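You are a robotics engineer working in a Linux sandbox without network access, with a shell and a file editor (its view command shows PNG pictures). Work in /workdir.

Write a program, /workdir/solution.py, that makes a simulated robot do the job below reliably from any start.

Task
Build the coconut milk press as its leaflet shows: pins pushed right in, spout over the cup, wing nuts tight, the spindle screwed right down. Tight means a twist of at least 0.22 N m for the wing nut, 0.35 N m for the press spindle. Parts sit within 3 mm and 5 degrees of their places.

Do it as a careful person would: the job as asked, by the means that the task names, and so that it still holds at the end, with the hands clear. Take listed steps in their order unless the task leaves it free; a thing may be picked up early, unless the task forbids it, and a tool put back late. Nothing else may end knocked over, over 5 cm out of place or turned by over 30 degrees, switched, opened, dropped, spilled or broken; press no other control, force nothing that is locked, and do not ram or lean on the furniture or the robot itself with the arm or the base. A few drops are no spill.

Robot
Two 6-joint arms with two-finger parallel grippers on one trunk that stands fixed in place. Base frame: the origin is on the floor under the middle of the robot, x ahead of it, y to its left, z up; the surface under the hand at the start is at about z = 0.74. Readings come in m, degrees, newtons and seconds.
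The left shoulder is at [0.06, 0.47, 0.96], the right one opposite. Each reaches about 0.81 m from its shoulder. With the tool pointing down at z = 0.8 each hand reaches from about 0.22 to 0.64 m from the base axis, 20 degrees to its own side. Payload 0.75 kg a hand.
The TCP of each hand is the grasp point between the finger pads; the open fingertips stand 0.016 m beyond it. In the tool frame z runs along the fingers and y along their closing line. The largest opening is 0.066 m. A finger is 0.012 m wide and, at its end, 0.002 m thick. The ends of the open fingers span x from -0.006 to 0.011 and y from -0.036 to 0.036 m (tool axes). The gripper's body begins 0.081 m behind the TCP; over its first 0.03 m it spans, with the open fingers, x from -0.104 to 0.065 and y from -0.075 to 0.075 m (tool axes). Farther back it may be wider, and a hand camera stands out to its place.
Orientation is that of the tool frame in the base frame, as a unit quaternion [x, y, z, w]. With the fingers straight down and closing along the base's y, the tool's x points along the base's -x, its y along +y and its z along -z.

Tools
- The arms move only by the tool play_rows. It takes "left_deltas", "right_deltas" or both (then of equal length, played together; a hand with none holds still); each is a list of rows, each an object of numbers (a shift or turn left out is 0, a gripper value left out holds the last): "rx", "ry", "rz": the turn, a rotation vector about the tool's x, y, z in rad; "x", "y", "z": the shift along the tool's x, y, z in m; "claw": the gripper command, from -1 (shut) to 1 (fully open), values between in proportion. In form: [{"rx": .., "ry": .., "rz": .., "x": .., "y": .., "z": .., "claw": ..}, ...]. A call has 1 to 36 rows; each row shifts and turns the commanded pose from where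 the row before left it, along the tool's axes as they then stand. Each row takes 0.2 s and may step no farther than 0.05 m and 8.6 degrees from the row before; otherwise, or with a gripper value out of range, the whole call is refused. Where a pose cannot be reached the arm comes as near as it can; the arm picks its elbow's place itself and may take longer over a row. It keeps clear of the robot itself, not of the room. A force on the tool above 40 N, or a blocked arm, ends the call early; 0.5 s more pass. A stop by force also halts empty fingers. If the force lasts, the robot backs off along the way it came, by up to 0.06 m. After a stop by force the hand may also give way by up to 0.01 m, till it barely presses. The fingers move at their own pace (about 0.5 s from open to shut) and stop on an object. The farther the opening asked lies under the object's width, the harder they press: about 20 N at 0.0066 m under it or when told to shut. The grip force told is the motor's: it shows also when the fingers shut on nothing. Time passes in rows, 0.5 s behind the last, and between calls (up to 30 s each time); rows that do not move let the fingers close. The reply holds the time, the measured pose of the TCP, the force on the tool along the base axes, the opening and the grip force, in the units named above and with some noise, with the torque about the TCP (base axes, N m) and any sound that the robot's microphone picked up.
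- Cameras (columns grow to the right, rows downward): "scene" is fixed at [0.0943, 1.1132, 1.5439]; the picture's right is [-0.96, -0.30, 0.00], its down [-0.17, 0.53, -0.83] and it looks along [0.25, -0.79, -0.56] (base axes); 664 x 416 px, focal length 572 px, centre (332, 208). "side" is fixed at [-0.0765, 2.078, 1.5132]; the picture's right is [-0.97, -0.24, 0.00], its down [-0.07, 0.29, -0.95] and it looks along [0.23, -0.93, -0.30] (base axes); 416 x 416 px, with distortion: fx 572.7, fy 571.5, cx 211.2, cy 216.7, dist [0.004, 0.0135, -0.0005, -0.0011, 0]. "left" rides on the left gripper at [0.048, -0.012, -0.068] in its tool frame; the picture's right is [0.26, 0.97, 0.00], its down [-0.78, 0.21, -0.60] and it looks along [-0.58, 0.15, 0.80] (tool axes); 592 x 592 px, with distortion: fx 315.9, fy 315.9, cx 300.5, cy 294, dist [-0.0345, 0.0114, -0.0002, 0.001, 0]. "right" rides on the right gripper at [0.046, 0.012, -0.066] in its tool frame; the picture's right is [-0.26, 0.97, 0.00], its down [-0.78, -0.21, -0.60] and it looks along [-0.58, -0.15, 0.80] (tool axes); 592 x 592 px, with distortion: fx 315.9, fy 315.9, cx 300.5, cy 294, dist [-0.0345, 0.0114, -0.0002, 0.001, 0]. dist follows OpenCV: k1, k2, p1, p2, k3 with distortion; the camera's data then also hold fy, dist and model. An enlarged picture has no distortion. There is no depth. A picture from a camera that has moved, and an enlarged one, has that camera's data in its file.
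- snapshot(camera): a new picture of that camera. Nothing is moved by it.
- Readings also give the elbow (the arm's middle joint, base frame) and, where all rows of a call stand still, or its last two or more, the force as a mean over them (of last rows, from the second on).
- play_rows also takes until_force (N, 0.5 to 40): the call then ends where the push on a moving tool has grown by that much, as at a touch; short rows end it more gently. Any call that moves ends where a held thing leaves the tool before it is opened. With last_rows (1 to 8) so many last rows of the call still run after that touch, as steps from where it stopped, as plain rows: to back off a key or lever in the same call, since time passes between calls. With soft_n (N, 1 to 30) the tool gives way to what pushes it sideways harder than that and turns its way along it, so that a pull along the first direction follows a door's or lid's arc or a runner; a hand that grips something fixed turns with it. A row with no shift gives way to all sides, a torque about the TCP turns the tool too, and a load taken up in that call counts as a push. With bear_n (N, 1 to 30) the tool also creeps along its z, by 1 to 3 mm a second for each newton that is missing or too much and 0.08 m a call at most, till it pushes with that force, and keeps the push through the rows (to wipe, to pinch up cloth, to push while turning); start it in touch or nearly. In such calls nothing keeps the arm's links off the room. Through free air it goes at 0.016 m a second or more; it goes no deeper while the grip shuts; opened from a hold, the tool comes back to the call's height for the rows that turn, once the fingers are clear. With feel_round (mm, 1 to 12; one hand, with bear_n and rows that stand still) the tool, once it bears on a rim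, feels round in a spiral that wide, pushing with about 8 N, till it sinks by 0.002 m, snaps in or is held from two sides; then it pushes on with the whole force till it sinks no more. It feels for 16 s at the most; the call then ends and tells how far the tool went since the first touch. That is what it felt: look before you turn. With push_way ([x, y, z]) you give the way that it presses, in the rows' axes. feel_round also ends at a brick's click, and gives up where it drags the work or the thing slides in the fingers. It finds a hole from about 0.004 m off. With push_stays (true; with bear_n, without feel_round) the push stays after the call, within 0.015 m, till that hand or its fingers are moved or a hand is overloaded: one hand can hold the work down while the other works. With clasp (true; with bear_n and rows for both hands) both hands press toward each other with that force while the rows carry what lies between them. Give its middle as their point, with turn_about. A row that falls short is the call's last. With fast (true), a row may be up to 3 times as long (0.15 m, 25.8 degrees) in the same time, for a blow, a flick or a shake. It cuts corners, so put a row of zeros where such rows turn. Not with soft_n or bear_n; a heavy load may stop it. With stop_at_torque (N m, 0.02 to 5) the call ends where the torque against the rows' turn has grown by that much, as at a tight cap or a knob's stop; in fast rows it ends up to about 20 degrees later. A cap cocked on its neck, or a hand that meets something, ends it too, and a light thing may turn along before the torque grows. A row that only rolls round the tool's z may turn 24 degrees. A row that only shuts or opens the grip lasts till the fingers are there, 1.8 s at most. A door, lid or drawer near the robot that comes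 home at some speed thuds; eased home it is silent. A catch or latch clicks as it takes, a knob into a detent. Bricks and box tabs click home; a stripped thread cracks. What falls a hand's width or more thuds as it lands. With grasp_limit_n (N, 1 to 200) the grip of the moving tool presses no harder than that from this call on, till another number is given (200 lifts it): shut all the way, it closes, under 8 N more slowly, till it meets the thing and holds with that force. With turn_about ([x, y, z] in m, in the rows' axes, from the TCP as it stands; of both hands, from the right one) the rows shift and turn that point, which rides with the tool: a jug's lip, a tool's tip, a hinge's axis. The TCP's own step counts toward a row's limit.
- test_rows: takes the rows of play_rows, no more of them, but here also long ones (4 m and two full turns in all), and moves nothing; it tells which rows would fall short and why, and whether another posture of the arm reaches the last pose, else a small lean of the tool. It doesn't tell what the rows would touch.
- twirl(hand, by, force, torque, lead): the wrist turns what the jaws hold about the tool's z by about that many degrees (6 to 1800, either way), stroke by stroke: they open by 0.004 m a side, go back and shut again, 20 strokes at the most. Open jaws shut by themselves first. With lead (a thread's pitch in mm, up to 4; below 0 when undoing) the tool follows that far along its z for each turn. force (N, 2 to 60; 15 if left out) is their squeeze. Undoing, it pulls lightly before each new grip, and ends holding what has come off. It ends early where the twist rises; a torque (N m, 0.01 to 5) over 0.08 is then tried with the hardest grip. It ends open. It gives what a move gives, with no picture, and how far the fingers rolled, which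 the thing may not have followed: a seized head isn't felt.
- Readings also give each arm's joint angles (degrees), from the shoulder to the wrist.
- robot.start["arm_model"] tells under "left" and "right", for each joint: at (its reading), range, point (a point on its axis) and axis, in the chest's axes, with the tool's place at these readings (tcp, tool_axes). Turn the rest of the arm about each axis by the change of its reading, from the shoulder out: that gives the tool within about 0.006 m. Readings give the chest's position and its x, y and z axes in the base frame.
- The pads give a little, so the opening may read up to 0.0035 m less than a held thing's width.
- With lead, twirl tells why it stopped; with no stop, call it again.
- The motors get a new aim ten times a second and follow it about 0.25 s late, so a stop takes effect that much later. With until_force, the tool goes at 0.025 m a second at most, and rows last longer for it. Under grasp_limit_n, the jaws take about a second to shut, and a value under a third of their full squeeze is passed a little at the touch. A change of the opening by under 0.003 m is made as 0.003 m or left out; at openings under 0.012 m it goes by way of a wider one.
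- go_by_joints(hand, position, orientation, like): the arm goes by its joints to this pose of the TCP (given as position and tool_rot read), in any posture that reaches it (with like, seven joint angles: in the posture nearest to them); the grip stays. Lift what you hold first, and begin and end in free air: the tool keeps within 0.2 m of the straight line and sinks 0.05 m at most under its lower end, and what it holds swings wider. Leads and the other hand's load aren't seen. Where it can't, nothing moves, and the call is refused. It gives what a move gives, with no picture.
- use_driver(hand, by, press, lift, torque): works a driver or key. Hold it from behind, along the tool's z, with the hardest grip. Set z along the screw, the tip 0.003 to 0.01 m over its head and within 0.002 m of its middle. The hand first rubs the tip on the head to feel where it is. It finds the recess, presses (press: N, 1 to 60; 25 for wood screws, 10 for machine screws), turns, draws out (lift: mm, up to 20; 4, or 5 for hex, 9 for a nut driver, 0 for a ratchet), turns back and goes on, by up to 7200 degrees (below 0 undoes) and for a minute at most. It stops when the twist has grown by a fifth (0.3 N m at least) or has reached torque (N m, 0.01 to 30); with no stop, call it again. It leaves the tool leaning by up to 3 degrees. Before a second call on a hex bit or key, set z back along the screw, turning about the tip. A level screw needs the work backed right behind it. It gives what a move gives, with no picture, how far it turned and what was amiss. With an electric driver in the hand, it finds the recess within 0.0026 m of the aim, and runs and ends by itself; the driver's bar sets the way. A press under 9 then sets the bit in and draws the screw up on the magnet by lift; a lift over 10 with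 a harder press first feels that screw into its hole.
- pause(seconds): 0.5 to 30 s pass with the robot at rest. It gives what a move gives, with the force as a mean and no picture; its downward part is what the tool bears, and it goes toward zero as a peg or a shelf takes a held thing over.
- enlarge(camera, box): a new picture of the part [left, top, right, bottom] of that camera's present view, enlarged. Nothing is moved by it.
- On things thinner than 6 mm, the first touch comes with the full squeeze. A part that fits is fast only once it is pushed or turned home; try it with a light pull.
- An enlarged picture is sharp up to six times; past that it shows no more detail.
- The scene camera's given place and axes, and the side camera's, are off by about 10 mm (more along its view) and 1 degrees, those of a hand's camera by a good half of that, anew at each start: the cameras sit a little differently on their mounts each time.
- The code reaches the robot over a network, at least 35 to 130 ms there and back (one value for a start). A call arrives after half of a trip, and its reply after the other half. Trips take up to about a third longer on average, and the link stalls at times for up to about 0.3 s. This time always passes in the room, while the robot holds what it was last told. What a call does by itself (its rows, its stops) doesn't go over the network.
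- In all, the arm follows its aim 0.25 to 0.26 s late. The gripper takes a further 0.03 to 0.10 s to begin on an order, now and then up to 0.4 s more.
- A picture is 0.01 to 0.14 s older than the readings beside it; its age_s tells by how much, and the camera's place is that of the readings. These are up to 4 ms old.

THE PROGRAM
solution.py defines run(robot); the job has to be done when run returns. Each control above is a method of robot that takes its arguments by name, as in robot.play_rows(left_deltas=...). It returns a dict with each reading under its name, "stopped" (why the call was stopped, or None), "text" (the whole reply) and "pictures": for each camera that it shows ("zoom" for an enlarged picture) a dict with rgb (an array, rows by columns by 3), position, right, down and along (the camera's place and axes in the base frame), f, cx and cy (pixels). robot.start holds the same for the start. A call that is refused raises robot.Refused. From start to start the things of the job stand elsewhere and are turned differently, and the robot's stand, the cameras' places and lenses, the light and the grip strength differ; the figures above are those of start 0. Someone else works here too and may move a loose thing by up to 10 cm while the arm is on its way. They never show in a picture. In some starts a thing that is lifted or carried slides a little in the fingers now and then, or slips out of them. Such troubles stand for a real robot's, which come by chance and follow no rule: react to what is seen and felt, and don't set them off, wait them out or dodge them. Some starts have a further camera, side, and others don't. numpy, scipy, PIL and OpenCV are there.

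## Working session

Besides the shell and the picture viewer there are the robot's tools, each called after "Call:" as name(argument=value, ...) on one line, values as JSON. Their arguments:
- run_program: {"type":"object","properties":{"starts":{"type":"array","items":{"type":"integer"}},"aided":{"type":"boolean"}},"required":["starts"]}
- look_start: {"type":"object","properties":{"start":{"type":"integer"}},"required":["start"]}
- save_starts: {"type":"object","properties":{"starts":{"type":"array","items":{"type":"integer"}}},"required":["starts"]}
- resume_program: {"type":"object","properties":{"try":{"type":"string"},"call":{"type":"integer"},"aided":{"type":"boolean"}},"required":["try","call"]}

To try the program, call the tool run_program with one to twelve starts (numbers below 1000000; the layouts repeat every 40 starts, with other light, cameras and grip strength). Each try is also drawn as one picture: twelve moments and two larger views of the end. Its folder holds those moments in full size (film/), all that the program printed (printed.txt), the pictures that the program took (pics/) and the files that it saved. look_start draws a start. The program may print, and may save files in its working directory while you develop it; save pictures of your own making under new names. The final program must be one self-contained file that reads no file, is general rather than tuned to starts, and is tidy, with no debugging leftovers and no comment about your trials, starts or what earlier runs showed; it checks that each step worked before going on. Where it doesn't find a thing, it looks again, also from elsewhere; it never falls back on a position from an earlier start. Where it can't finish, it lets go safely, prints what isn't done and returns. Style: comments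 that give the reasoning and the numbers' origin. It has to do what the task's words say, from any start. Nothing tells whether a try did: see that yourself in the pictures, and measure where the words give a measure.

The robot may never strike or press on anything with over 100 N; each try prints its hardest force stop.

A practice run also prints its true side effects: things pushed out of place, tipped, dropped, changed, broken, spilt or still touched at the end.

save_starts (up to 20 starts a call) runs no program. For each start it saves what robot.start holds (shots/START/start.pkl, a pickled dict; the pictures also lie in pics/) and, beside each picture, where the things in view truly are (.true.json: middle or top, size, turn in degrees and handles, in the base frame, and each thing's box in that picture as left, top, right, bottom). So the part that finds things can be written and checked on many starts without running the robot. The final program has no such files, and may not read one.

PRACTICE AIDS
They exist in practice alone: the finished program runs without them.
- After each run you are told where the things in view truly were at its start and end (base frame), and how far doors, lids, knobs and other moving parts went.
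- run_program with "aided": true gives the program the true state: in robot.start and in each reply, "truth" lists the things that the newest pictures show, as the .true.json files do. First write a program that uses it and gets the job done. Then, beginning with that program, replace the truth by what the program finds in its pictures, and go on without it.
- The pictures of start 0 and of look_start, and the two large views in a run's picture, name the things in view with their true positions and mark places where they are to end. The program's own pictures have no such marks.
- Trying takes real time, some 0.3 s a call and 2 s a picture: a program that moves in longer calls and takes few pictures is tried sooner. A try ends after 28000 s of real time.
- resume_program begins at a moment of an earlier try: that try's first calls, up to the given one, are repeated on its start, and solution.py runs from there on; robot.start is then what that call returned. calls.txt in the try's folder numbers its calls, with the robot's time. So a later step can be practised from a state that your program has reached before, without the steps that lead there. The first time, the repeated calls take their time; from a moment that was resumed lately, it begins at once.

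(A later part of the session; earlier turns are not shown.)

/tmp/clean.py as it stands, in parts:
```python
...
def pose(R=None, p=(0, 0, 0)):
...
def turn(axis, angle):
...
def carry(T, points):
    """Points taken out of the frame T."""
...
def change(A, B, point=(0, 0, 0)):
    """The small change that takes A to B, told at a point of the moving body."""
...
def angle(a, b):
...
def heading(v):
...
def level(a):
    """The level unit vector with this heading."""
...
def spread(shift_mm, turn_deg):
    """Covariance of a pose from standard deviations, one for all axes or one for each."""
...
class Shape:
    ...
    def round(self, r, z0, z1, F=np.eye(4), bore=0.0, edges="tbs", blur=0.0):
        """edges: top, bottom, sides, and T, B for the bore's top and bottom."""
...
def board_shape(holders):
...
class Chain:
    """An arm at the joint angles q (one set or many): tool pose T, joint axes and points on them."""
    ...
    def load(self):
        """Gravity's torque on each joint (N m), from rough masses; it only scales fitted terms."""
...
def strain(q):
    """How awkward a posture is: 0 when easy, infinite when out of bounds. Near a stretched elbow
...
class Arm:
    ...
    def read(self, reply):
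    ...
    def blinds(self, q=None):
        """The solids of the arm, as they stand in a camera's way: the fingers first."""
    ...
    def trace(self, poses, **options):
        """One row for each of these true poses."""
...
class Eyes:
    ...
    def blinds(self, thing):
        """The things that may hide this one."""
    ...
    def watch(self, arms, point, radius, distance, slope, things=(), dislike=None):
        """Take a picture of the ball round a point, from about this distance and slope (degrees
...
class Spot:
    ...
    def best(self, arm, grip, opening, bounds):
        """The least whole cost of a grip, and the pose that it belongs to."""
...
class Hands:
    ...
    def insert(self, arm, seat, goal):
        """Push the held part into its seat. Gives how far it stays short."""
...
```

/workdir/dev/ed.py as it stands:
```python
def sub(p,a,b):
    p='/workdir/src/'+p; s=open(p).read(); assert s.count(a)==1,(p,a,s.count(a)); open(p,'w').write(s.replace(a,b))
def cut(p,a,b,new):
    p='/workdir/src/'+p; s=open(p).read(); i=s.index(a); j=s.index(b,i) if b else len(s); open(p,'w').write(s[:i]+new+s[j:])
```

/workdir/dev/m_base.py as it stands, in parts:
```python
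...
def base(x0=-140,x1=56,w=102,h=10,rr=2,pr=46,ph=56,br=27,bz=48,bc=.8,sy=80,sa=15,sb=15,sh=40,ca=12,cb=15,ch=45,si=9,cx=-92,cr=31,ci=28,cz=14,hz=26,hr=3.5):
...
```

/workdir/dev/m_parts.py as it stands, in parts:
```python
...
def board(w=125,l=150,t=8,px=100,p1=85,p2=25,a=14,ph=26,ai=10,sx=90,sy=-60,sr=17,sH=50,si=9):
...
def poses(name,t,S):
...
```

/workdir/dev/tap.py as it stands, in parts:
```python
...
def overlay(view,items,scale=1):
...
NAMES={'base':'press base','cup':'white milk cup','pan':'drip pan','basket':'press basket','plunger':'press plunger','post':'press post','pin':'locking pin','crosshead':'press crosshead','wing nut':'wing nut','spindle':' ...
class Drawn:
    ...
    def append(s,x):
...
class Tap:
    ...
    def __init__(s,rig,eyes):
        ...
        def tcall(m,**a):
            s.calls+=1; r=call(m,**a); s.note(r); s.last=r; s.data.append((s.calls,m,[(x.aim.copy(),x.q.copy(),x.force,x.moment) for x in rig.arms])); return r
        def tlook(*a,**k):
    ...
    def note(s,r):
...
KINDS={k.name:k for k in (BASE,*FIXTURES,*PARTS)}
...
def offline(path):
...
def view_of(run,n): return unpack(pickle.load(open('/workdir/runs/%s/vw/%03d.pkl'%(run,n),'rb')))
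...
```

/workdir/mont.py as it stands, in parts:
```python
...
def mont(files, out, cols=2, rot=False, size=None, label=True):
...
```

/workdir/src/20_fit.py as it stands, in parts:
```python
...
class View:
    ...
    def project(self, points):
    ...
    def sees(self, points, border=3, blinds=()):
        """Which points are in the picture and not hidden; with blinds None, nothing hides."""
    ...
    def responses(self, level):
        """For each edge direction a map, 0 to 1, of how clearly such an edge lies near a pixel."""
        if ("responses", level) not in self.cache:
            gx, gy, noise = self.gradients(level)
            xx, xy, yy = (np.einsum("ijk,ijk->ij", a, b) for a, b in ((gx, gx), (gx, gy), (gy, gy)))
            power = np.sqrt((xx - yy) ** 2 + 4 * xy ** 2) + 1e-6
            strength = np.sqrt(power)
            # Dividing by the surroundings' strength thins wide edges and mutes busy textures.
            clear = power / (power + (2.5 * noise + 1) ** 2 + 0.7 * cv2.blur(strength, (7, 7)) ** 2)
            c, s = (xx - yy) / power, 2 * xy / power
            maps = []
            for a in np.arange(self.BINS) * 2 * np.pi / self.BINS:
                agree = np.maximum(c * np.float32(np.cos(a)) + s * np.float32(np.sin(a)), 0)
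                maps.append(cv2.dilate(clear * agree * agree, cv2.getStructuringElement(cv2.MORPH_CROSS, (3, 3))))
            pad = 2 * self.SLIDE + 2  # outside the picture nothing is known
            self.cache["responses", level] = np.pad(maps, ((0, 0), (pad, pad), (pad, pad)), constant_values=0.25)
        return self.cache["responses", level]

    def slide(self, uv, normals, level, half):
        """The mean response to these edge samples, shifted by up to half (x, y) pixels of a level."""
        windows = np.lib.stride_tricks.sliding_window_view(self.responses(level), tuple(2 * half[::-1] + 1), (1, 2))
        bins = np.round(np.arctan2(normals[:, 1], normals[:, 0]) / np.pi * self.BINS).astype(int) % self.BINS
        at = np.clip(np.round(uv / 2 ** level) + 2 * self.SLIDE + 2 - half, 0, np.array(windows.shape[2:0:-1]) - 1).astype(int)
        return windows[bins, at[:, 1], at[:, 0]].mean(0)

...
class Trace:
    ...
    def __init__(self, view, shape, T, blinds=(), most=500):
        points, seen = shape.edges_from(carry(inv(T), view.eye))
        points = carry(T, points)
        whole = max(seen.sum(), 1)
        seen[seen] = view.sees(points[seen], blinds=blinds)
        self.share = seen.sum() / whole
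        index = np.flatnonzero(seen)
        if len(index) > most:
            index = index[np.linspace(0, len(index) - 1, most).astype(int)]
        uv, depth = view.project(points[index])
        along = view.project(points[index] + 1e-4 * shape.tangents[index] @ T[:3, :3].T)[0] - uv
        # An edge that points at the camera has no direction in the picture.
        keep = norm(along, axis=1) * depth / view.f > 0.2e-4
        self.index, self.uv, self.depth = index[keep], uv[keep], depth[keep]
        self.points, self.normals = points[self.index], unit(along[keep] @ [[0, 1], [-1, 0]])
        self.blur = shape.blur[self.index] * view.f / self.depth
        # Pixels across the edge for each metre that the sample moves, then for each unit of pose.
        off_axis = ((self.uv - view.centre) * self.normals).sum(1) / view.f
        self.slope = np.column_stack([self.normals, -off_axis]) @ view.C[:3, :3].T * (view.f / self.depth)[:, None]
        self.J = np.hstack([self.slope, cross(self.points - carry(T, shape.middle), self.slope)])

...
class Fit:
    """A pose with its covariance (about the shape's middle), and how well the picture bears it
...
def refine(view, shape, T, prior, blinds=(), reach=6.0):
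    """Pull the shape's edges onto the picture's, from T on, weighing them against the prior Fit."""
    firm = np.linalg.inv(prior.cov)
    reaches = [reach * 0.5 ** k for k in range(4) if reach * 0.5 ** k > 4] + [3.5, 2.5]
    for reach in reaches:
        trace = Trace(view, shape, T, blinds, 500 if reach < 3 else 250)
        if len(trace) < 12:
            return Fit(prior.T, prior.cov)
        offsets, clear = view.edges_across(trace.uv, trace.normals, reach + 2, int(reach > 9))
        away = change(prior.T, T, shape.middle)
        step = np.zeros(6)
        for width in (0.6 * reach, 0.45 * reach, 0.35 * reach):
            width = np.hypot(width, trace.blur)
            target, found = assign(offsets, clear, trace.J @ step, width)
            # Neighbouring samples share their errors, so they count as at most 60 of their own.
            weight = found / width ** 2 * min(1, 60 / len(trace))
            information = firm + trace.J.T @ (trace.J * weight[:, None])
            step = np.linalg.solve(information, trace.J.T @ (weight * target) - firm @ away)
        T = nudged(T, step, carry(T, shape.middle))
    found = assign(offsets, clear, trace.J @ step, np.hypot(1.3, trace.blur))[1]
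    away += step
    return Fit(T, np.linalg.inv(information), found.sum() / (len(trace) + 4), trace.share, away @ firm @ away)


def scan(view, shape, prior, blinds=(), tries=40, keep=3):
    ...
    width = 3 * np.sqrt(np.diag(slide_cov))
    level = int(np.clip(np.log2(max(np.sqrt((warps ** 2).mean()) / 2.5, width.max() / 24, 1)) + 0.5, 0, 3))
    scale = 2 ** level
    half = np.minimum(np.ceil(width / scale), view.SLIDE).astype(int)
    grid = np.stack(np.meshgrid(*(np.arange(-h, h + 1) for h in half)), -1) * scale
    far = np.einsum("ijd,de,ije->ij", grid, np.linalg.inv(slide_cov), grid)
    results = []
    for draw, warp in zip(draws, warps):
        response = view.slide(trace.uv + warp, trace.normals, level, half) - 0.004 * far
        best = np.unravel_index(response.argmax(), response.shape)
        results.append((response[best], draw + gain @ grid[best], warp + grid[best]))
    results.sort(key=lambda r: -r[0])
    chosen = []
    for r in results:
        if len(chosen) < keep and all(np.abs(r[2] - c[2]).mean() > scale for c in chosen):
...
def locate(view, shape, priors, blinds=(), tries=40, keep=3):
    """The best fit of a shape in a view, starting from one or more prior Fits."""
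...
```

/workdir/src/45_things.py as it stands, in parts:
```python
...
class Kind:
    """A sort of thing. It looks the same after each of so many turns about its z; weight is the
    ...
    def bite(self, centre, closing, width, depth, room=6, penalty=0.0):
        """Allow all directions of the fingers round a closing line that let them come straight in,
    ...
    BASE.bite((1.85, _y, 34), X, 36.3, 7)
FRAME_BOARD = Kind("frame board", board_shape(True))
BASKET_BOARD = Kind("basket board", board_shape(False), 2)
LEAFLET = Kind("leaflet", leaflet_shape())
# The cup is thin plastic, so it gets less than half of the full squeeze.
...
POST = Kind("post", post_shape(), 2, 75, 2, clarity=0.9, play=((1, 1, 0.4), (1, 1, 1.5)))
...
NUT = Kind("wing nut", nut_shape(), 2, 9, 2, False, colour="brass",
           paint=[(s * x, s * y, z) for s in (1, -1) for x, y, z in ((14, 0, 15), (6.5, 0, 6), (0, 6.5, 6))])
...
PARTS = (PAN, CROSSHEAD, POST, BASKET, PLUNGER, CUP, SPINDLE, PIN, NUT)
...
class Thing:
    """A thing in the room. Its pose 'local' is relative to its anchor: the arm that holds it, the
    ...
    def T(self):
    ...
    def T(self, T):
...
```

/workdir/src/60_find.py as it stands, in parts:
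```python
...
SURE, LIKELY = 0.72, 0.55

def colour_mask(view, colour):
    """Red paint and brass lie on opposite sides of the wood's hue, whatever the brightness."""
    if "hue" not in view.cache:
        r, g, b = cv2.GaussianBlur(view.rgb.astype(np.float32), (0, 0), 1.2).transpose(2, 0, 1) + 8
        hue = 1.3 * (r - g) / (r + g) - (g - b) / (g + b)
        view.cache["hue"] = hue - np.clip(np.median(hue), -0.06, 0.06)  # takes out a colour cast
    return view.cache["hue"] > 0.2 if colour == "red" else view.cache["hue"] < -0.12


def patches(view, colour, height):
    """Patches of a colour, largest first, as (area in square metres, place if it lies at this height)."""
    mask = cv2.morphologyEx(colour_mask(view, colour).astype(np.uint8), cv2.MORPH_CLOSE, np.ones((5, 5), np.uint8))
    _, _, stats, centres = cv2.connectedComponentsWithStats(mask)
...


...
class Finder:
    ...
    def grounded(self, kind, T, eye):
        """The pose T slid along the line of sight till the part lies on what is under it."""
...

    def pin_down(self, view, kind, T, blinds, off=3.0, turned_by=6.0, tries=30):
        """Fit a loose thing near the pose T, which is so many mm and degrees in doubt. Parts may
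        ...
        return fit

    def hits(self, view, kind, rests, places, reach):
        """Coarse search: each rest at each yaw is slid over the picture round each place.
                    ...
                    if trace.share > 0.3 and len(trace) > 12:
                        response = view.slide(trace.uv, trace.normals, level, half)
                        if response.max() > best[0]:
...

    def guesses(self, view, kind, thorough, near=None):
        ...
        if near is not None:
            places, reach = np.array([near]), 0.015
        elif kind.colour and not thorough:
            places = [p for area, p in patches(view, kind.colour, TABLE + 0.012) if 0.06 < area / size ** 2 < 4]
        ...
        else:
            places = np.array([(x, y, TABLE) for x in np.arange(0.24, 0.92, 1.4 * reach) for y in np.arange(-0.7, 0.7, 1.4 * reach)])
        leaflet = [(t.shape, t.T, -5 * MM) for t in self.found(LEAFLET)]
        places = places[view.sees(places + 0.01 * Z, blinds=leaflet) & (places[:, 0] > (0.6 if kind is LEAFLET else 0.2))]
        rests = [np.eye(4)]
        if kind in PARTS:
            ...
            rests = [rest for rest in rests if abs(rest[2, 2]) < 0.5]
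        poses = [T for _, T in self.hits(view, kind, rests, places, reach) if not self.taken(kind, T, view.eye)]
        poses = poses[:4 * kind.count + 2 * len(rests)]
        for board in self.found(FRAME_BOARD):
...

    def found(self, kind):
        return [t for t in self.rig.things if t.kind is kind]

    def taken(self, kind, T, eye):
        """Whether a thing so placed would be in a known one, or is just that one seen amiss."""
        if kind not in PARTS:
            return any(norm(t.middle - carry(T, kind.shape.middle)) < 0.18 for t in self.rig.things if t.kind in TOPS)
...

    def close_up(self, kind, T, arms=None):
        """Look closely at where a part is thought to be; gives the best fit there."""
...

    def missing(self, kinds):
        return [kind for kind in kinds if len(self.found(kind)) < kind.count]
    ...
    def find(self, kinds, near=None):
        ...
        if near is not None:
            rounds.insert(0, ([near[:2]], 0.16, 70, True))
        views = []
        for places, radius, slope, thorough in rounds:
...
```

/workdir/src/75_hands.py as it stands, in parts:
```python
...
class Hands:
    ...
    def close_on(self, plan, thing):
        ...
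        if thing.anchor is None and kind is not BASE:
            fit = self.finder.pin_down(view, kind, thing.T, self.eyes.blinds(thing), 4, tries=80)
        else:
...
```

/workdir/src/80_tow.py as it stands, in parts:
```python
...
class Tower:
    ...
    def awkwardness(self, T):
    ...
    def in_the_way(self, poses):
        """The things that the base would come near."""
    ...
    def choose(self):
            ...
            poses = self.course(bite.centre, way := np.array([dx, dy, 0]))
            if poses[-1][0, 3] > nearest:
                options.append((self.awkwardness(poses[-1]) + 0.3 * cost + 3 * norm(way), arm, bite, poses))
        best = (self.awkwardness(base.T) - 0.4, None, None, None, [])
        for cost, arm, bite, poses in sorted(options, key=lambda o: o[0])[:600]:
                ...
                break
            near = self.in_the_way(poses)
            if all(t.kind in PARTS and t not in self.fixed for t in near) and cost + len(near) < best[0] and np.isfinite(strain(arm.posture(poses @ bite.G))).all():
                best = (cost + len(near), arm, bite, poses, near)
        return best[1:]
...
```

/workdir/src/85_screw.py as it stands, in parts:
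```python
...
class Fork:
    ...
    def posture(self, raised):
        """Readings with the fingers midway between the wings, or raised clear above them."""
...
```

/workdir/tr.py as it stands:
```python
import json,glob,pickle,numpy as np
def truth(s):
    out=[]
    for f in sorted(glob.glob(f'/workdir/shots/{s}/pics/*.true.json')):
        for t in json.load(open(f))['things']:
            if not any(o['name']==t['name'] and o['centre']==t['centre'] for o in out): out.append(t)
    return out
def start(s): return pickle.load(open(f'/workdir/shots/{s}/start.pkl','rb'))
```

```bash
cd /workdir/dev; cat > /tmp/a.py <<'E'
import sys; sys.path.append('/workdir/dev')
from tap import *
def show(run,a,b,k):
    d=pickle.load(open(f'/workdir/runs/{run}/data.pkl','rb')); sh=np.array([.06,.47*(1-2*k),.96])
    for c,m,x in d:
        if a<=c<=b:
            aim,q,F,M=x[k]; print(c,m,'q',q/DEG,'p',Chain(sh,q).T[:3,3]*1e3,'aim',Chain(sh,aim).T[:3,3]*1e3,'F',F)
show('033_start9',55,61,0); show('033_start11',72,80,0)
E
python /tmp/a.py; python ../mont.py ../v/n2.png ../runs/033_start9/ov/023.jpg ../runs/033_start9/pics/062_zoom.png -c 2 -s 500
```

```text
55 play_rows q [-27.44  57.57  60.13 -46.3   54.14 -86.2 ] p [540.93  88.49 777.38] aim [545.13  82.44 790.08] F [-6.1  3.7  1.6]
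56 play_rows q [-27.44  57.56  60.13 -46.18  54.34 -86.2 ] p [540.23  88.75 777.27] aim [545.13  82.44 790.08] F [-6.75  3.99  2.64]
57 play_rows q [-27.45  57.56  60.06 -46.08  54.46 -86.2 ] p [540.05  88.74 777.47] aim [546.8   81.9  812.01] F [ 9.4 -6.5 -9.8]
58 play_rows q [-27.47  57.66  59.78 -45.78  54.68 -86.5 ] p [540.17  88.74 777.46] aim [547.78  83.47 796.28] F [-10.9   4.3  -2.4]
59 play_rows q [-27.49  57.71  59.74 -45.99  54.63 -86.5 ] p [540.23  88.08 777.59] aim [547.78  83.47 796.28] F [-4.88  2.34 -0.5 ]
60 play_rows q [-24.74  52.23  63.83 -45.4   57.26 -85.7 ] p [544.55 115.07 811.16] aim [550.68 114.03 835.47] F [ 9.4 -5.  -3.2]
61 play_rows q [ -14.72   47.81   46.45  -49.09   77.66 -128.7 ] p [597.85 176.28 964.1 ] aim [601.11 175.64 995.64] F [ 0.8 -0.3 -3.1]
72 play_rows q [ -45.58   62.89   34.53    1.57   83.34 -135.1 ] p [476.34  52.99 804.99] aim [477.43  50.63 812.47] F [ 5.12 -5.07  5.21]
73 play_rows q [ -45.61   62.94   34.41    1.6    83.46 -135.1 ] p [476.14  52.87 805.07] aim [481.7   47.34 840.39] F [  7.9  -8.  -12.4]
74 play_rows q [ -52.13   40.81   77.11    3.69   62.7  -146.2 ] p [378.71  78.7  808.  ] aim [343.24  47.98 830.38] F [17.9 -1.9 -7.5]
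75 play_rows q [ -59.77   40.29   77.15    1.61   63.74 -148.6 ] p [317.11  38.87 812.19] aim [322.44  33.99 821.79] F [ 2.  -2.3 -0.3]
76 play_rows q [ -59.78   40.31   76.97    1.81   64.05 -148.6 ] p [317.51  39.16 812.89] aim [320.16  34.44 823.61] F [-0.4  1.  -3.3]
77 play_rows q [ -59.78   40.17   76.95    1.91   63.65 -148.6 ] p [318.72  37.76 814.18] aim [320.16  34.44 823.61] F [ 1.53 -1.79 -3.02]
78 play_rows q [ -59.82   35.65   74.53    1.89   69.84 -148.6 ] p [319.32  36.47 865.68] aim [320.94  31.33 877.58] F [-0.7  0.2 -4. ]
79 go_by_joints q [ -59.78   35.61   74.52    2.01   69.56 -148.6 ] p [320.52  35.85 866.16] aim [320.94  31.33 877.58] F [ 2.5 -4.1 -1.4]
80 play_rows q [ -86.49    7.85  103.69   33.81   60.92 -141.7 ] p [182.4   60.18 968.38] aim [181.47  59.56 980.23] F [ 0.3 -6.4  0.2][ WARN:0@0.016] global loadsave.cpp:275 findDecoder imread_('../runs/033_start9/pics/062_zoom.png'): can't open/read file: check file path/integrity
Traceback (most recent call last):
  File "/workdir/dev/../mont.py", line 22, in <module>
    a=a.parse_args(); mont(a.files,a.out,a.c,a.r,a.s)
                      ~~~~^^^^^^^^^^^^^^^^^^^^^^^^^^^
  File "/workdir/dev/../mont.py", line 8, in mont
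    s=size/max(im.shape[:2]); im=cv2.resize(im,None,fx=s,fy=s,interpolation=cv2.INTER_AREA if s<1 else cv2.INTER_CUBIC)
               ^^^^^^^^
AttributeError: 'NoneType' object has no attribute 'shape'
```

```bash
cd /workdir/dev; cat > /tmp/a.py <<'E'
import sys; sys.path.append('/workdir/dev'); sys.path.append('/workdir')
from tap import *
from mont import mont
ims=[]
for run,n in (('033_start8',12),('033_start12',12)):
    job=offline(run+'/ck_survey.pkl'); v=view_of(run,n)
    ims.append(overlay(v,[(t.shape,t.T) for t in job.rig.things if t.name in KINDS]))
ims.append(cv2.imread('/workdir/runs/033_start9/ov/064.jpg'))
mont(ims,'/workdir/v/n2.png',3,size=592)
from tr import truth
import collections
P=collections.defaultdict(list)
for s in range(40):
    for t in truth(s): P[t['name']].append(t['centre'])
for k,v in P.items(): print(k,np.min(v,0),np.max(v,0))
E
python /tmp/a.py
```

```text
press base [ 0.41 -0.05  0.77] [0.54 0.15 0.77]
white milk cup [0.28 0.21 0.76] [0.72 0.59 0.77]
drip pan [0.33 0.17 0.76] [0.66 0.49 0.76]
press basket [0.33 0.26 0.77] [0.67 0.53 0.78]
press plunger [ 0.32 -0.08  0.78] [0.76 0.51 0.79]
press post [ 0.51 -0.34  0.83] [ 0.64 -0.06  0.83]
locking pin [ 0.28 -0.36  0.75] [ 0.46 -0.01  0.76]
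press crosshead [ 0.43 -0.35  0.76] [ 0.55 -0.14  0.76]
wing nut [ 0.28 -0.53  0.75] [ 0.51 -0.25  0.76]
press spindle [ 0.46 -0.48  0.75] [ 0.66 -0.24  0.79]
press frame board [ 0.42 -0.35  0.77] [ 0.54 -0.14  0.77]
press basket board [0.39 0.23 0.74] [0.53 0.43 0.74]
press leaflet [ 0.76 -0.04  0.87] [0.79 0.1  0.87]
stirrer pan [ 0.68 -0.56  0.78] [ 0.68 -0.56  0.78]
```

View /workdir/v/n2.png

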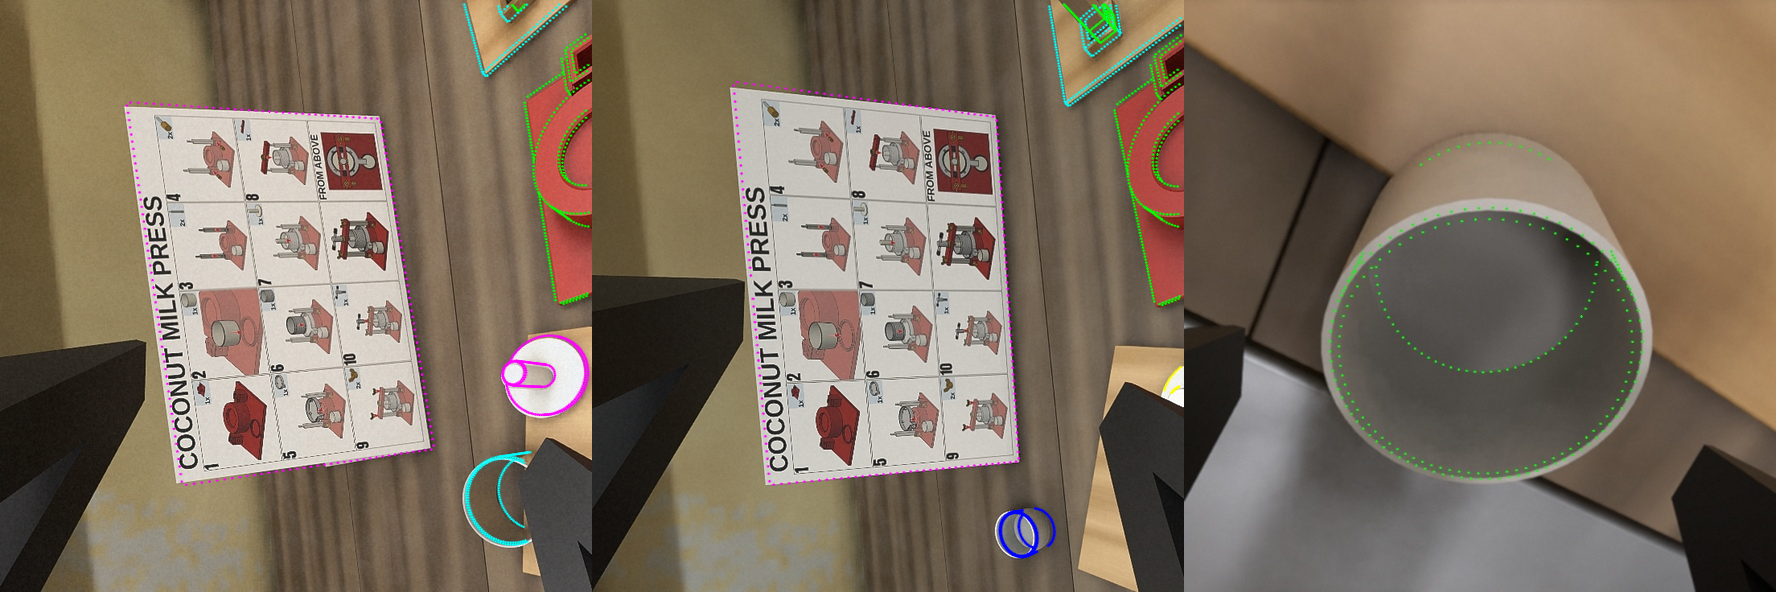

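```bash
cd /workdir/dev; cat > /tmp/a.py <<'E'
import sys; sys.path.append('/workdir/dev'); sys.path.append('/workdir')
from tap import *
from mont import mont
ims=[]
for run,n in (('033_start8',13),('033_start12',13),('033_start11',14)):
    job=offline(run+'/ck_survey.pkl'); v=view_of(run,n)
    ims.append(overlay(v,[(t.shape,t.T) for t in job.rig.things if t.name in KINDS]))
mont(ims,'/workdir/v/n3.png',3,size=592)
E
python /tmp/a.py
```

```text
(no output)
```

View /workdir/v/n3.png

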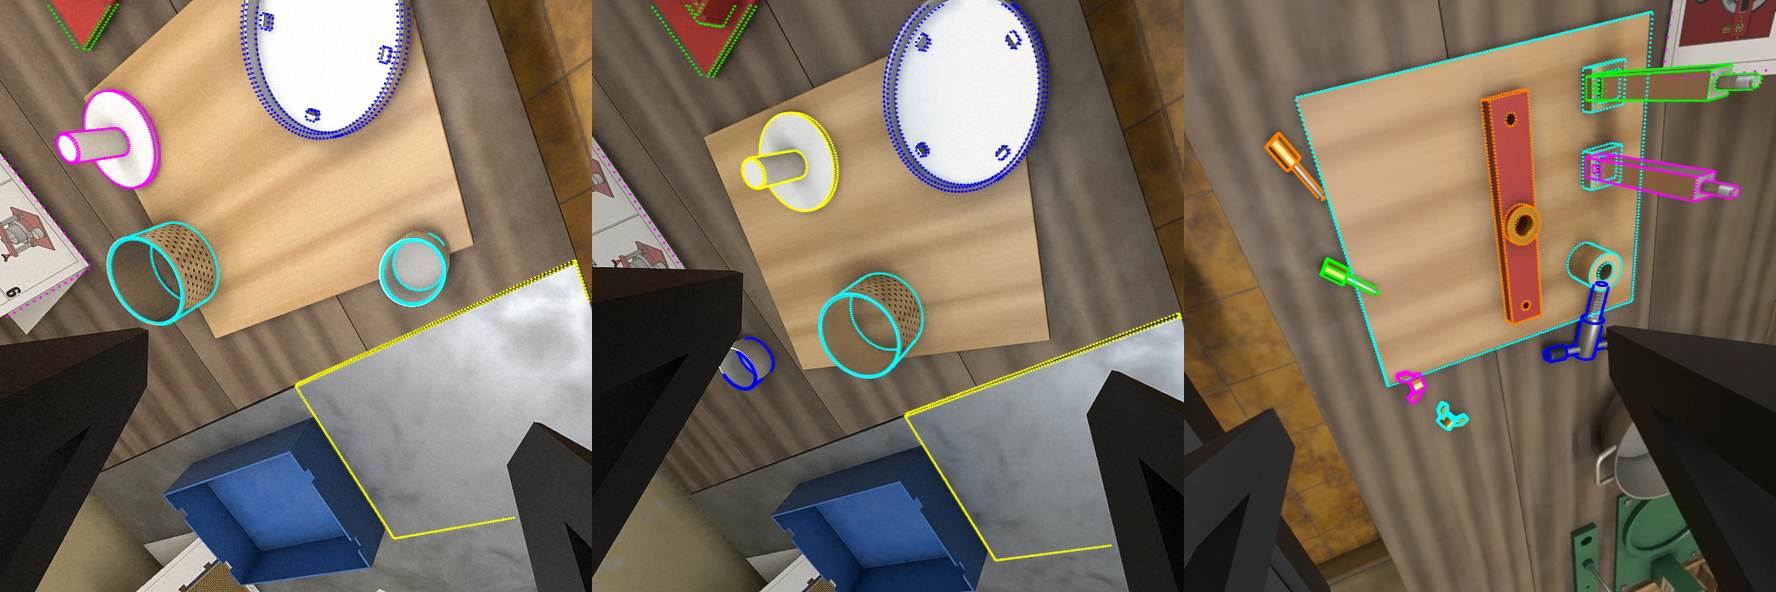

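```bash
cd /workdir/dev; cp -r ../src /tmp/src_bak2; python - <<'E'
from ed import *
# A. weights
sub('20_fit.py','''    def slide(self, uv, normals, level, half):
        """The mean response to these edge samples, shifted by up to half (x, y) pixels of a level."""
''','''    def slide(self, trace, level, half, warp=0):
        """The mean response to a Trace's samples, shifted by up to half (x, y) pixels of a level."""
        uv, normals, weights = trace.uv + warp, trace.normals, trace.weights
''')
sub('20_fit.py','''        return windows[bins, at[:, 1], at[:, 0]].mean(0)''','''        return np.tensordot((weights / weights.sum()).astype(np.float32), windows[bins, at[:, 1], at[:, 0]], 1)''')
cut('20_fit.py','''        index = np.flatnonzero(seen)
''','''        self.points, self.normals =''','''        index = np.flatnonzero(seen)
        uv, depth = view.project(points[index])
        # Samples that fall together, as those of a rim seen edge-on do, share one vote.
        cell = 2 * shape.step * MM * view.f / norm(carry(T, shape.middle) - view.eye)
        _, cells, crowds = np.unique(np.floor(uv / cell) @ [1, 4096], return_inverse=True, return_counts=True)
        some = np.linspace(0, len(index) - 1, min(most, len(index))).astype(int)
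        index, uv, depth, weights = index[some], uv[some], depth[some], np.minimum(2.5 / crowds[cells[some]], 1)
        along = view.project(points[index] + 1e-4 * shape.tangents[index] @ T[:3, :3].T)[0] - uv
        # An edge that points at the camera has no direction in the picture.
        keep = norm(along, axis=1) * depth / view.f > 0.2e-4
        self.index, self.uv, self.depth, self.weights = index[keep], uv[keep], depth[keep], weights[keep]
''')
sub('20_fit.py','found.sum() / (len(trace) + 4)','found @ trace.weights / (trace.weights.sum() + 3)')
sub('20_fit.py','view.slide(trace.uv + warp, trace.normals, level, half)','view.slide(trace, level, half, warp)')
sub('60_find.py','view.slide(trace.uv, trace.normals, level, half)','view.slide(trace, level, half)')
# D. wood
cut('60_find.py','def colour_mask','def patches','''def colour_mask(view, colour):
    """Red paint and brass lie on opposite sides of the wood's hue, whatever the brightness.
    The boards' wood is far warmer than steel or paper."""
    if "hue" not in view.cache:
        r, g, b = cv2.GaussianBlur(view.rgb.astype(np.float32), (0, 0), 1.2).transpose(2, 0, 1) + 8
        hue = 1.3 * (r - g) / (r + g) - (g - b) / (g + b)
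        hue -= np.clip(np.median(hue), -0.06, 0.06)  # takes out a colour cast
        view.cache["hue"] = {"red": hue > 0.2, "brass": hue < -0.12, "wood": (r > 1.25 * b) & (hue < 0.2)}
    return view.cache["hue"][colour]


''')
sub('45_things.py','''FRAME_BOARD = Kind("frame board", board_shape(True))
BASKET_BOARD = Kind("basket board", board_shape(False), 2)
''','''BOARD_PAINT = [(x, y, 8) for x in range(-135, 136, 45) for y in range(-110, 111, 44)]
FRAME_BOARD = Kind("frame board", board_shape(True), colour="wood", paint=BOARD_PAINT)
BASKET_BOARD = Kind("basket board", board_shape(False), 2, colour="wood", paint=BOARD_PAINT)
''')
# B
cut('60_find.py','    def pin_down','    def hits','''    def pin_down(self, view, kind, T, blinds, off=3.0, lean=6.0, tries=30):
        """Fit a loose thing near the pose T, which is so many mm and degrees in doubt; parts may lean
        on the edge of a board. What the picture leaves open is settled by the top that it lies on."""
        shape = kind.shape
        doubt = spread((off, off, max(off, 4)), lean) if kind in PARTS else spread((off, off, 4), (0.4, 0.4, 6))
        fit = locate(view, shape, [Fit(T, doubt)], blinds, tries)
        if kind in PARTS:
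            fit = refine(view, shape, fit.T, Fit(self.grounded(kind, fit.T, view.eye), doubt), blinds, 4)
        else:
            fit.T = pose(rot(heading(fit.T[:3, 0]) * Z), (*fit.T[:2, 3], TABLE))
        if kind.colour:  # edges alone are too little to go by
            inside = carry(fit.T, kind.paint)
            u, v = np.round(view.project(inside[view.sees(inside, blinds=blinds)])[0]).astype(int).T
            fit.score *= min(1, 0.5 + colour_mask(view, kind.colour)[v, u].sum() / (len(u) + 0.1))
        # A round part that is upside down or on its side looks much like one that stands.
        fallen = kind.stands and kind is not POST and fit.T[2, 2] < 0.8
        fit.eye, fit.score = view.eye, fit.score / kind.clarity - 0.1 * fallen
        return fit

''')
sub('60_find.py','elif kind.colour and not thorough:','elif kind.colour and kind in PARTS and not thorough:')
sub('60_find.py','''np.arange(0.24, 0.92, 1.4 * reach) for y in np.arange(-0.7, 0.7, 1.4 * reach)])''','''np.arange(0.27, 0.92, 1.4 * reach) for y in np.arange(-0.7, 0.7, 1.4 * reach)])''')
sub('60_find.py','''        places = places[view.sees(places + 0.01 * Z, blinds=leaflet) & (places[:, 0] > (0.6 if kind is LEAFLET else 0.2))]
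''','''        places = places[view.sees(places + 0.01 * Z, blinds=leaflet) & (places[:, 0] > 0.6 if kind is LEAFLET else self.in_reach(places))]
''')
sub('60_find.py','''    def found(self, kind):
''','''    def in_reach(self, places):
        """Whether places lie beyond the table's near edge and where a hand can get to."""
        far = np.min([norm((places - arm.shoulder)[..., :2], axis=-1) for arm in self.rig.arms], 0)
        return (places[..., 0] > 0.255) & (far < 0.8)

    def found(self, kind):
''')
cut('60_find.py','    def close_up','    def missing','''    def close_fit(self, view, kind, T, blinds):
        """The best fit in a close view of a thing that should be at the pose T."""
        fit = self.pin_down(view, kind, T, blinds, 4, tries=80)
        if fit.merit < SURE:
            fit = max(fit, self.pin_down(view, kind, T, blinds, 8, 10, 200), key=lambda fit: fit.merit)
        return fit

    def close_up(self, kind, T):
        """Look closely at where a thing is thought to be; gives the best fit there."""
        guess = Thing(kind, T)
        view = self.eyes.watch(self.rig.arms, guess.middle, guess.shape.size + 0.02, 0.17 + guess.shape.size, 60, [guess])
        fits = [self.close_fit(view, kind, T, self.eyes.blinds(None))]
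        if fits[0].merit < SURE or kind is NUT:  # a nut's rests look alike from afar
            fits += self.leads(view, kind, not kind.stands, guess.middle)[:1]
        fit = max(fits, key=lambda fit: fit.merit)
        self.eyes.drawn.append((view, kind.shape, inv(view.C) @ fit.T))
        print('  v%d close %s %.2f' % (view.n, kind.name, fit.merit), carry(fit.T, kind.shape.middle) / MM, 'tilt %.0f' % (angle(fit.T[:3, 2], Z) / DEG))
        return fit

    def search(self, views, kind, thorough=False):
        """Add what is missing of a kind to the known things. Nothing counts as found till a second,
        closer look from elsewhere has borne it out."""
        def adopt(fit):
            if self.missing([kind]) and not self.taken(kind, fit.T, fit.eye):
                self.rig.things.append(Thing(kind, fit.T))

        if not self.missing([kind]):
            return
        t0 = time.time()
        leads = sorted((fit for view in views for fit in self.leads(view, kind, thorough)), key=lambda fit: -fit.merit)
        print(kind.name, '%.1fs' % (time.time() - t0), [(round(float(f.merit), 2), (carry(f.T, kind.shape.middle) * 1e3).astype(int).tolist()) for f in leads[:5]])
        tried, likely = [], []
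        for fit in leads:
            middle = carry(fit.T, kind.shape.middle)
            if (self.missing([kind]) and fit.merit > max([0.45] + [f.merit - 0.15 for f in likely][kind.count - 1:]) and len(tried) < kind.count + 2
                    and all(norm(middle - p) > 0.02 for p in tried) and not self.taken(kind, fit.T, fit.eye)):
                tried.append(middle)
                with contextlib.suppress(Trouble):  # where no camera gets, no hand would
                    fit = fit if kind is LEAFLET else self.close_up(kind, fit.T)
                    if fit.merit > SURE:
                        adopt(fit)
                    elif fit.merit > LIKELY:
                        likely.append(fit)
        for fit in sorted(likely, key=lambda fit: -fit.merit):
            adopt(fit)

''')
sub('75_hands.py','''fit = self.finder.pin_down(view, kind, thing.T, self.eyes.blinds(thing), 4, tries=80)''','''fit = self.finder.close_fit(view, kind, thing.T, self.eyes.blinds(thing))''')
# E
sub('80_tow.py','''        best = (self.awkwardness(base.T) - 0.4, None, None, None, [])''','''        best = (self.awkwardness(base.T) - 1, None, None, None, [])''')
sub('80_tow.py','''            if poses[-1][0, 3] > nearest:
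''','''            if poses[-1][0, 3] > nearest and abs(heading(poses[-1][:3, 0])) < max(abs(heading(base.T[:3, 0])), 35 * DEG):
''')
sub('80_tow.py','''            near = self.in_the_way(poses)
            if all(t.kind in PARTS and t not in self.fixed for t in near) and cost + len(near) < best[0] and np.isfinite(strain(arm.posture(poses @ bite.G))).all():
''','''            near, path = self.in_the_way(poses), np.unwrap(arm.posture(poses @ bite.G), axis=0)
            if all(t.kind in PARTS and t not in self.fixed for t in near) and cost + len(near) < best[0] and np.isfinite(strain(path)).all():
''')
s=open('tap.py').read()
s=s.replace("s.note(r); s.last=r;","s.note(r); s.last=r; r.get('stopped') and print('   STOP',s.calls,str(r['stopped'])[:110]);")
open('tap.py','w').write(s)
E
cat > f4.py <<'E'
# offline: leads in the tour views of a run against the truth
import sys; sys.path.append('/workdir/dev'); sys.path.append('/workdir')
from tap import *
from tr import truth
def test(run,ns,thorough=False,kinds=None):
    job=offline(run+'/ck_survey.pkl'); rig=job.rig; F=job.finder; tr=truth(int(run.split('start')[1])%40)
    rig.things=[t for t in rig.things if t.kind not in (*PARTS,FRAME_BOARD,BASKET_BOARD)]
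    views=[view_of(run,n) for n in ns]
    for kind in (FRAME_BOARD,BASKET_BOARD,*PARTS):
        t0=time.time(); C=np.array([t['centre'] for t in tr if t['name']==NAMES[kind.name]]).reshape(-1,3)
        leads=sorted((f for v in views for f in F.leads(v,kind,thorough)),key=lambda f:-f.merit)
        good=[next((f for f in leads if norm(carry(f.T,kind.shape.middle)-c)<.014),None) for c in C]
        bad=[f for f in leads if len(C) and norm(carry(f.T,kind.shape.middle)-C,axis=1).min()>.02 and not F.taken(kind,f.T,f.eye)]
        print('%s %s/%s'%(kind.name[:6],','.join('%.0f'%(f.merit*100) if f else '--' for f in good),'%.0f'%(bad[0].merit*100) if bad else ''),end=' | ')
        rig.things+=[Thing(kind,f.T) for f in good if f]
    print()
if __name__=='__main__':
    for run in ('033_start8','033_start9','033_start11','033_start12'):
        test(run,[13,14]); test(run,[13,14],True)
E
time python f4.py
cat > /tmp/a.py <<'E'
import sys; sys.path.append('/workdir/dev'); sys.path.append('/workdir')
from tap import *
for run,n,name in (('033_start8',40,'cup'),('033_start9',64,'cup'),('033_start12',22,'pan'),('033_start12',29,'cup')):
    job=offline(run+('/ck_tow.pkl' if n>30 else '/ck_survey.pkl')); v=view_of(run,n); t=job.finder.found(KINDS[name])[0]
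    f=job.finder.close_fit(v,t.kind,t.T,job.eyes.blinds(t)); print(run,f.merit,f.score,change(t.T,f.T,t.shape.middle)/np.repeat([MM,DEG],3))
E
python /tmp/a.py
```

```text
frame  75/44 | basket 69/58 | pan --/74 | crossh 88/52 | post 74,--/ | basket 74/43 | plunge 91/32 | cup 81/36 | spindl 66/51 | pin 52,31/43 | wing n 60,60/59 | 
frame  75/44 | basket 69/58 | pan --/74 | crossh 88/22 | post 74,--/63 | basket 74/65 | plunge 91/68 | cup 81/68 | spindl 66/51 | pin --,45/36 | wing n 60,61/27 | 
frame  --/46 | basket 75/53 | pan 67/53 | crossh --/33 | post --,--/ | basket 74/42 | plunge 87/43 | cup 77/53 | spindl --/54 | pin --,--/20 | wing n --,--/41 | 
frame  --/46 | basket 75/53 | pan 67/68 | crossh --/25 | post --,--/70 | basket 74/51 | plunge 87/39 | cup 77/84 | spindl --/57 | pin --,--/32 | wing n --,--/27 | 
frame  81/47 | basket 73/17 | pan 86/73 | crossh 88/34 | post 79,75/ | basket 65/41 | plunge 79/28 | cup 79/36 | spindl --/53 | pin 69,70/37 | wing n 57,60/17 | 
frame  81/47 | basket 73/17 | pan 86/55 | crossh 88/43 | post 79,75/74 | basket 64/78 | plunge 79/53 | cup --/67 | spindl --/53 | pin 68,71/50 | wing n 61,59/49 | 
frame  78/45 | basket 68/48 | pan 80/68 | crossh 92/23 | post 70,68/ | basket 74/43 | plunge 92/28 | cup 82/37 | spindl 63/51 | pin 82,62/48 | wing n 66,63/41 | 
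frame  78/45 | basket 68/48 | pan 80/68 | crossh 79/26 | post 70,68/63 | basket 74/74 | plunge 92/78 | cup 82/73 | spindl 63/51 | pin 82,62/43 | wing n 66,65/49 | 
033_start8 0.7745020742955411 0.8091457060835343 [-1.74 -1.41  9.44 -1.18  1.97 -0.  ]
033_start9 0.8385603220172693 0.8436717254571726 [-0.77 -0.18  4.34 -0.95 -0.59  0.17]
033_start12 0.6606405120887545 0.6630395629752055 [ 1.98 -2.14  2.78  1.3   1.6  -0.62]
033_start12 0.8109995217143149 0.817854678374629 [ 2.24  2.03  1.86 -0.05 -1.91 -0.01]
real	6m17.683s
user	6m17.096s
sys	0m0.466s
```

```bash
cd /workdir/dev; cat > /tmp/a.py <<'E'
import sys; sys.path.append('/workdir/dev'); sys.path.append('/workdir')
from tap import *
from mont import mont
from tr import truth
ims=[]
for run,n,name in (('033_start9',13,'cup'),('033_start9',14,'cup'),('033_start12',13,'plunger'),('033_start12',13,'cup'),('033_start11',13,'basket'),('033_start11',13,'post'),('033_start8',41,'cup'),('033_start11',14,'spindle')):
    job=offline(run+'/ck_survey.pkl'); v=view_of(run,n); kind=KINDS[name]; rig=job.rig
    rig.things=[t for t in rig.things if t.kind is not kind]
    t0=time.time(); L=job.finder.leads(v,kind,True); print(run,name,'%.1fs'%(time.time()-t0),[(round(float(f.merit),2),round(float(f.T[2,2]),1),round(float(f.share),1)) for f in L[:5]])
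    ims.append(overlay(v,[(kind.shape,f.T) for f in L[:5]]))
mont(ims,'/workdir/v/n4.png',4,size=450)
E
time python /tmp/a.py
```

```text
033_start9 cup 1.6s [(0.84, -0.1, 0.8), (0.84, -0.1, 0.8), (0.4, 0.1, 0.6), (0.36, -0.1, 1.0), (0.31, 0.0, 1.0)]
033_start9 cup 1.6s [(0.77, 1.0, 1.0), (0.73, -1.0, 1.0), (0.71, -1.0, 1.0), (0.63, -0.3, 1.0), (0.48, 0.0, 1.0)]
033_start12 plunger 1.4s [(0.81, 1.0, 1.0), (0.81, 1.0, 1.0), (0.81, 1.0, 1.0), (0.75, -1.0, 0.9), (0.75, -1.0, 0.9)]
033_start12 cup 1.9s [(0.82, 1.0, 0.7), (0.82, 1.0, 0.7), (0.73, -1.0, 0.7), (0.73, -1.0, 0.7), (0.64, 0.1, 0.7)]
033_start11 basket 1.3s [(0.64, 1.0, 0.8), (0.55, -1.0, 0.8), (0.52, -0.0, 0.6), (0.51, 0.0, 0.6), (0.48, -0.0, 0.8)]
033_start11 post 1.6s [(0.58, 0.0, 1.0), (0.57, -0.0, 1.0), (0.56, 0.0, 1.0), (0.55, 0.0, 1.0), (0.54, -0.1, 1.0)]
033_start8 cup 0.9s [(0.71, 1.0, 1.0), (0.71, 1.0, 1.0), (0.71, 1.0, 1.0), (0.69, -1.0, 1.0), (0.68, -1.0, 1.0)]
033_start11 spindle 1.6s [(0.53, -0.1, 1.0), (0.53, -0.1, 1.0), (0.41, -1.0, 1.0), (0.39, -1.0, 1.0), (0.36, -1.0, 0.9)]
real	0m13.109s
user	0m12.991s
sys	0m0.128s
```

View /workdir/v/n4.png

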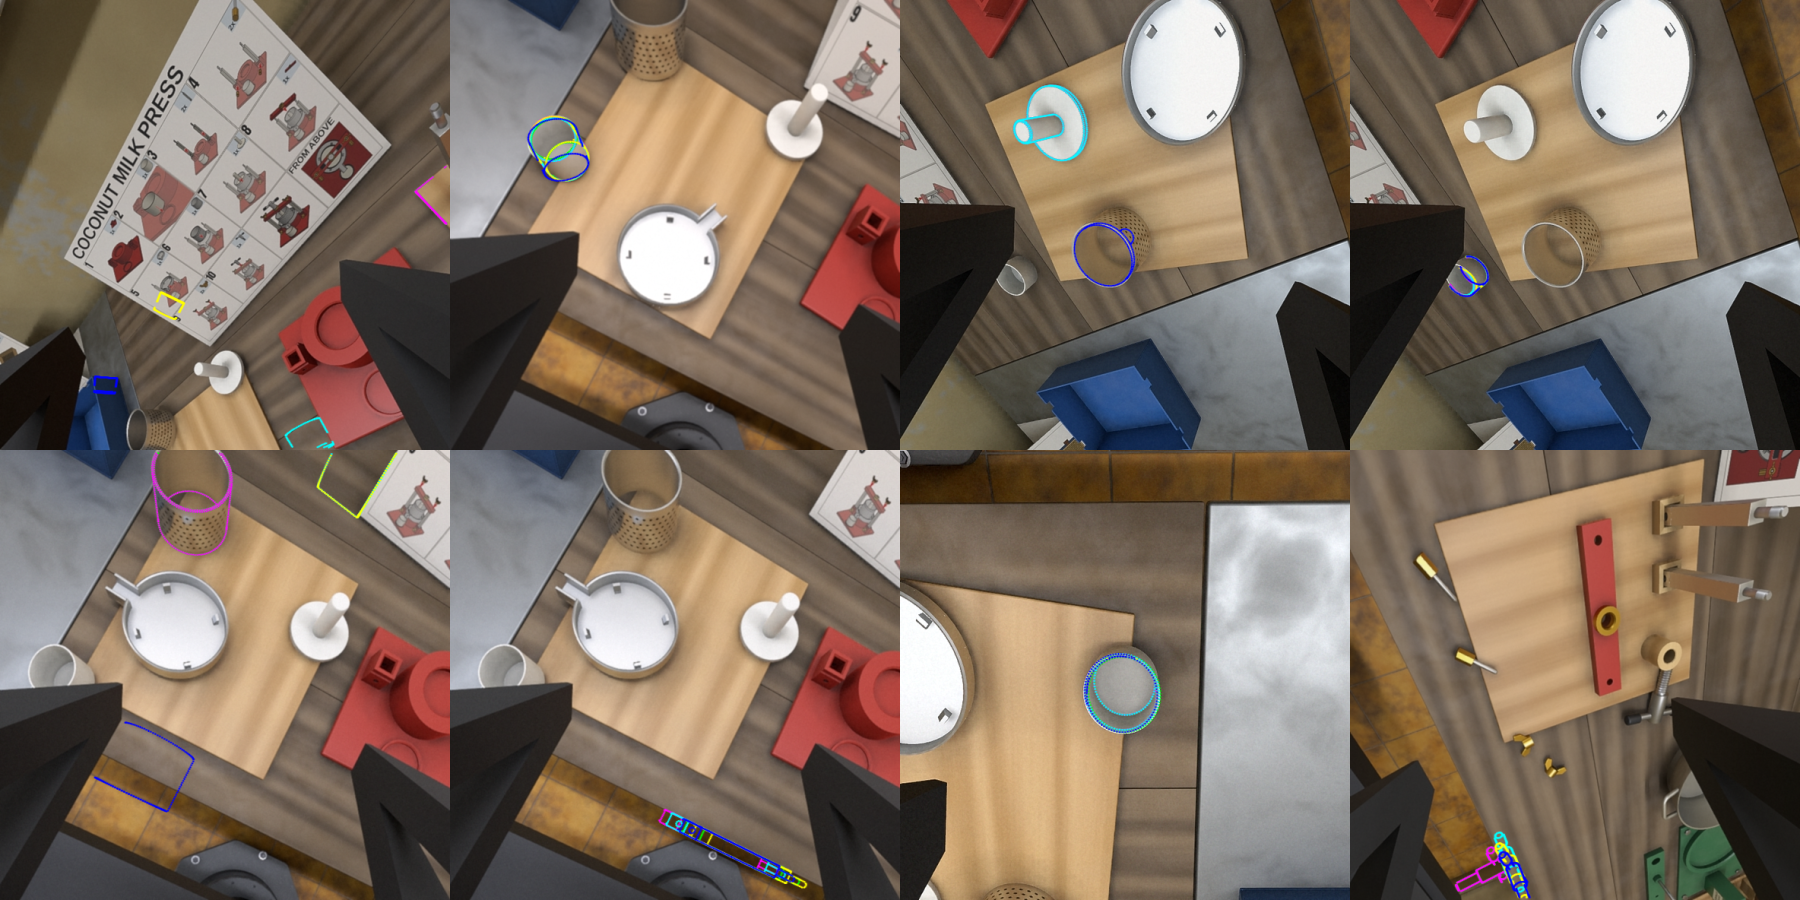

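```bash
cd /workdir/dev; python - <<'E'
from ed import *
sub('20_fit.py','''np.pad(maps, ((0, 0), (pad, pad), (pad, pad)), constant_values=0.25)''','''np.pad(np.uint8(np.array(maps) * 255), ((0, 0), (pad, pad), (pad, pad)), constant_values=64)''')
sub('20_fit.py','a map, 0 to 1, of how','a map, 0 to 255, of how')
sub('20_fit.py','(weights / weights.sum()).astype(np.float32)','np.float32(weights / weights.sum() / 255)')
sub('20_fit.py','"""The mean response to a','"""The mean response (0 to 1) to a')
sub('60_find.py','''        poses = [T for _, T in self.hits(view, kind, rests, places, reach) if not self.taken(kind, T, view.eye)]
''','''        poses = [T for _, T in self.hits(view, kind, rests, places, reach) if not self.ruled_out(kind, T, view.eye)]
''')
sub('60_find.py','''    def taken(self, kind, T, eye):
        """Whether a thing so placed would be in a known one, or is just that one seen amiss."""
''','''    def ruled_out(self, kind, T, eye):
        """Whether a thing so placed would be off the table or in a known one, or is just that one seen amiss."""
        if kind is not LEAFLET and not self.in_reach(carry(T, kind.shape.middle)):
            return True
''')
s=open('/workdir/src/60_find.py').read().replace('self.taken(','self.ruled_out('); open('/workdir/src/60_find.py','w').write(s)
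sub('60_find.py','''        if fits[0].merit < SURE or kind is NUT:''','''        if kind is PAN:  # but for its spout, it looks the same after each quarter turn
            fits += [self.pin_down(view, kind, fits[0].T @ turn(Z, a * DEG), self.eyes.blinds(None)) for a in (90, 180, 270)]
        if fits[0].merit < SURE or kind is NUT:''')
sub('60_find.py','places, reach = np.array([near]), 0.015','places, reach = np.array([near]), max(0.015, 0.35 * size)')
sub('60_find.py','''            rounds.insert(0, ([near[:2]], 0.16, 70, True))
''','''            rounds = [([near[:2]], 0.16, 70, False), ([near[:2]], 0.18, 50, False), ([], 0, 0, True), *rounds]
''')
s=open('f4.py').read().replace('F.taken','F.ruled_out'); open('f4.py','w').write(s)
E
cat > /tmp/a.py <<'E'
import sys; sys.path.append('/workdir/dev')
from f4 import *
test('033_start11',[13,14]); test('033_start9',[14,15])
E
time python /tmp/a.py; tail -3 /tmp/mon.txt; sort -k2 -n /tmp/mon.txt | tail -1
```

```text
frame  81/47 | basket 73/17 | pan 86/73 | crossh 88/34 | post 79,75/ | basket 65/35 | plunge 79/28 | cup 79/36 | spindl --/36 | pin 69,70/37 | wing n 57,60/17 | 
frame  78/47 | basket 75/53 | pan 67/53 | crossh 91/33 | post 74,72/ | basket 64/42 | plunge 80/30 | cup 77/47 | spindl 77/46 | pin 71,74/33 | wing n 63,69/40 | 
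20:04:23 367 0.93
20:04:53 372 0.77
20:05:23 464 0.69
19:45:23 1139 1.27
real	0m20.578s
user	0m20.494s
sys	0m0.092s
```

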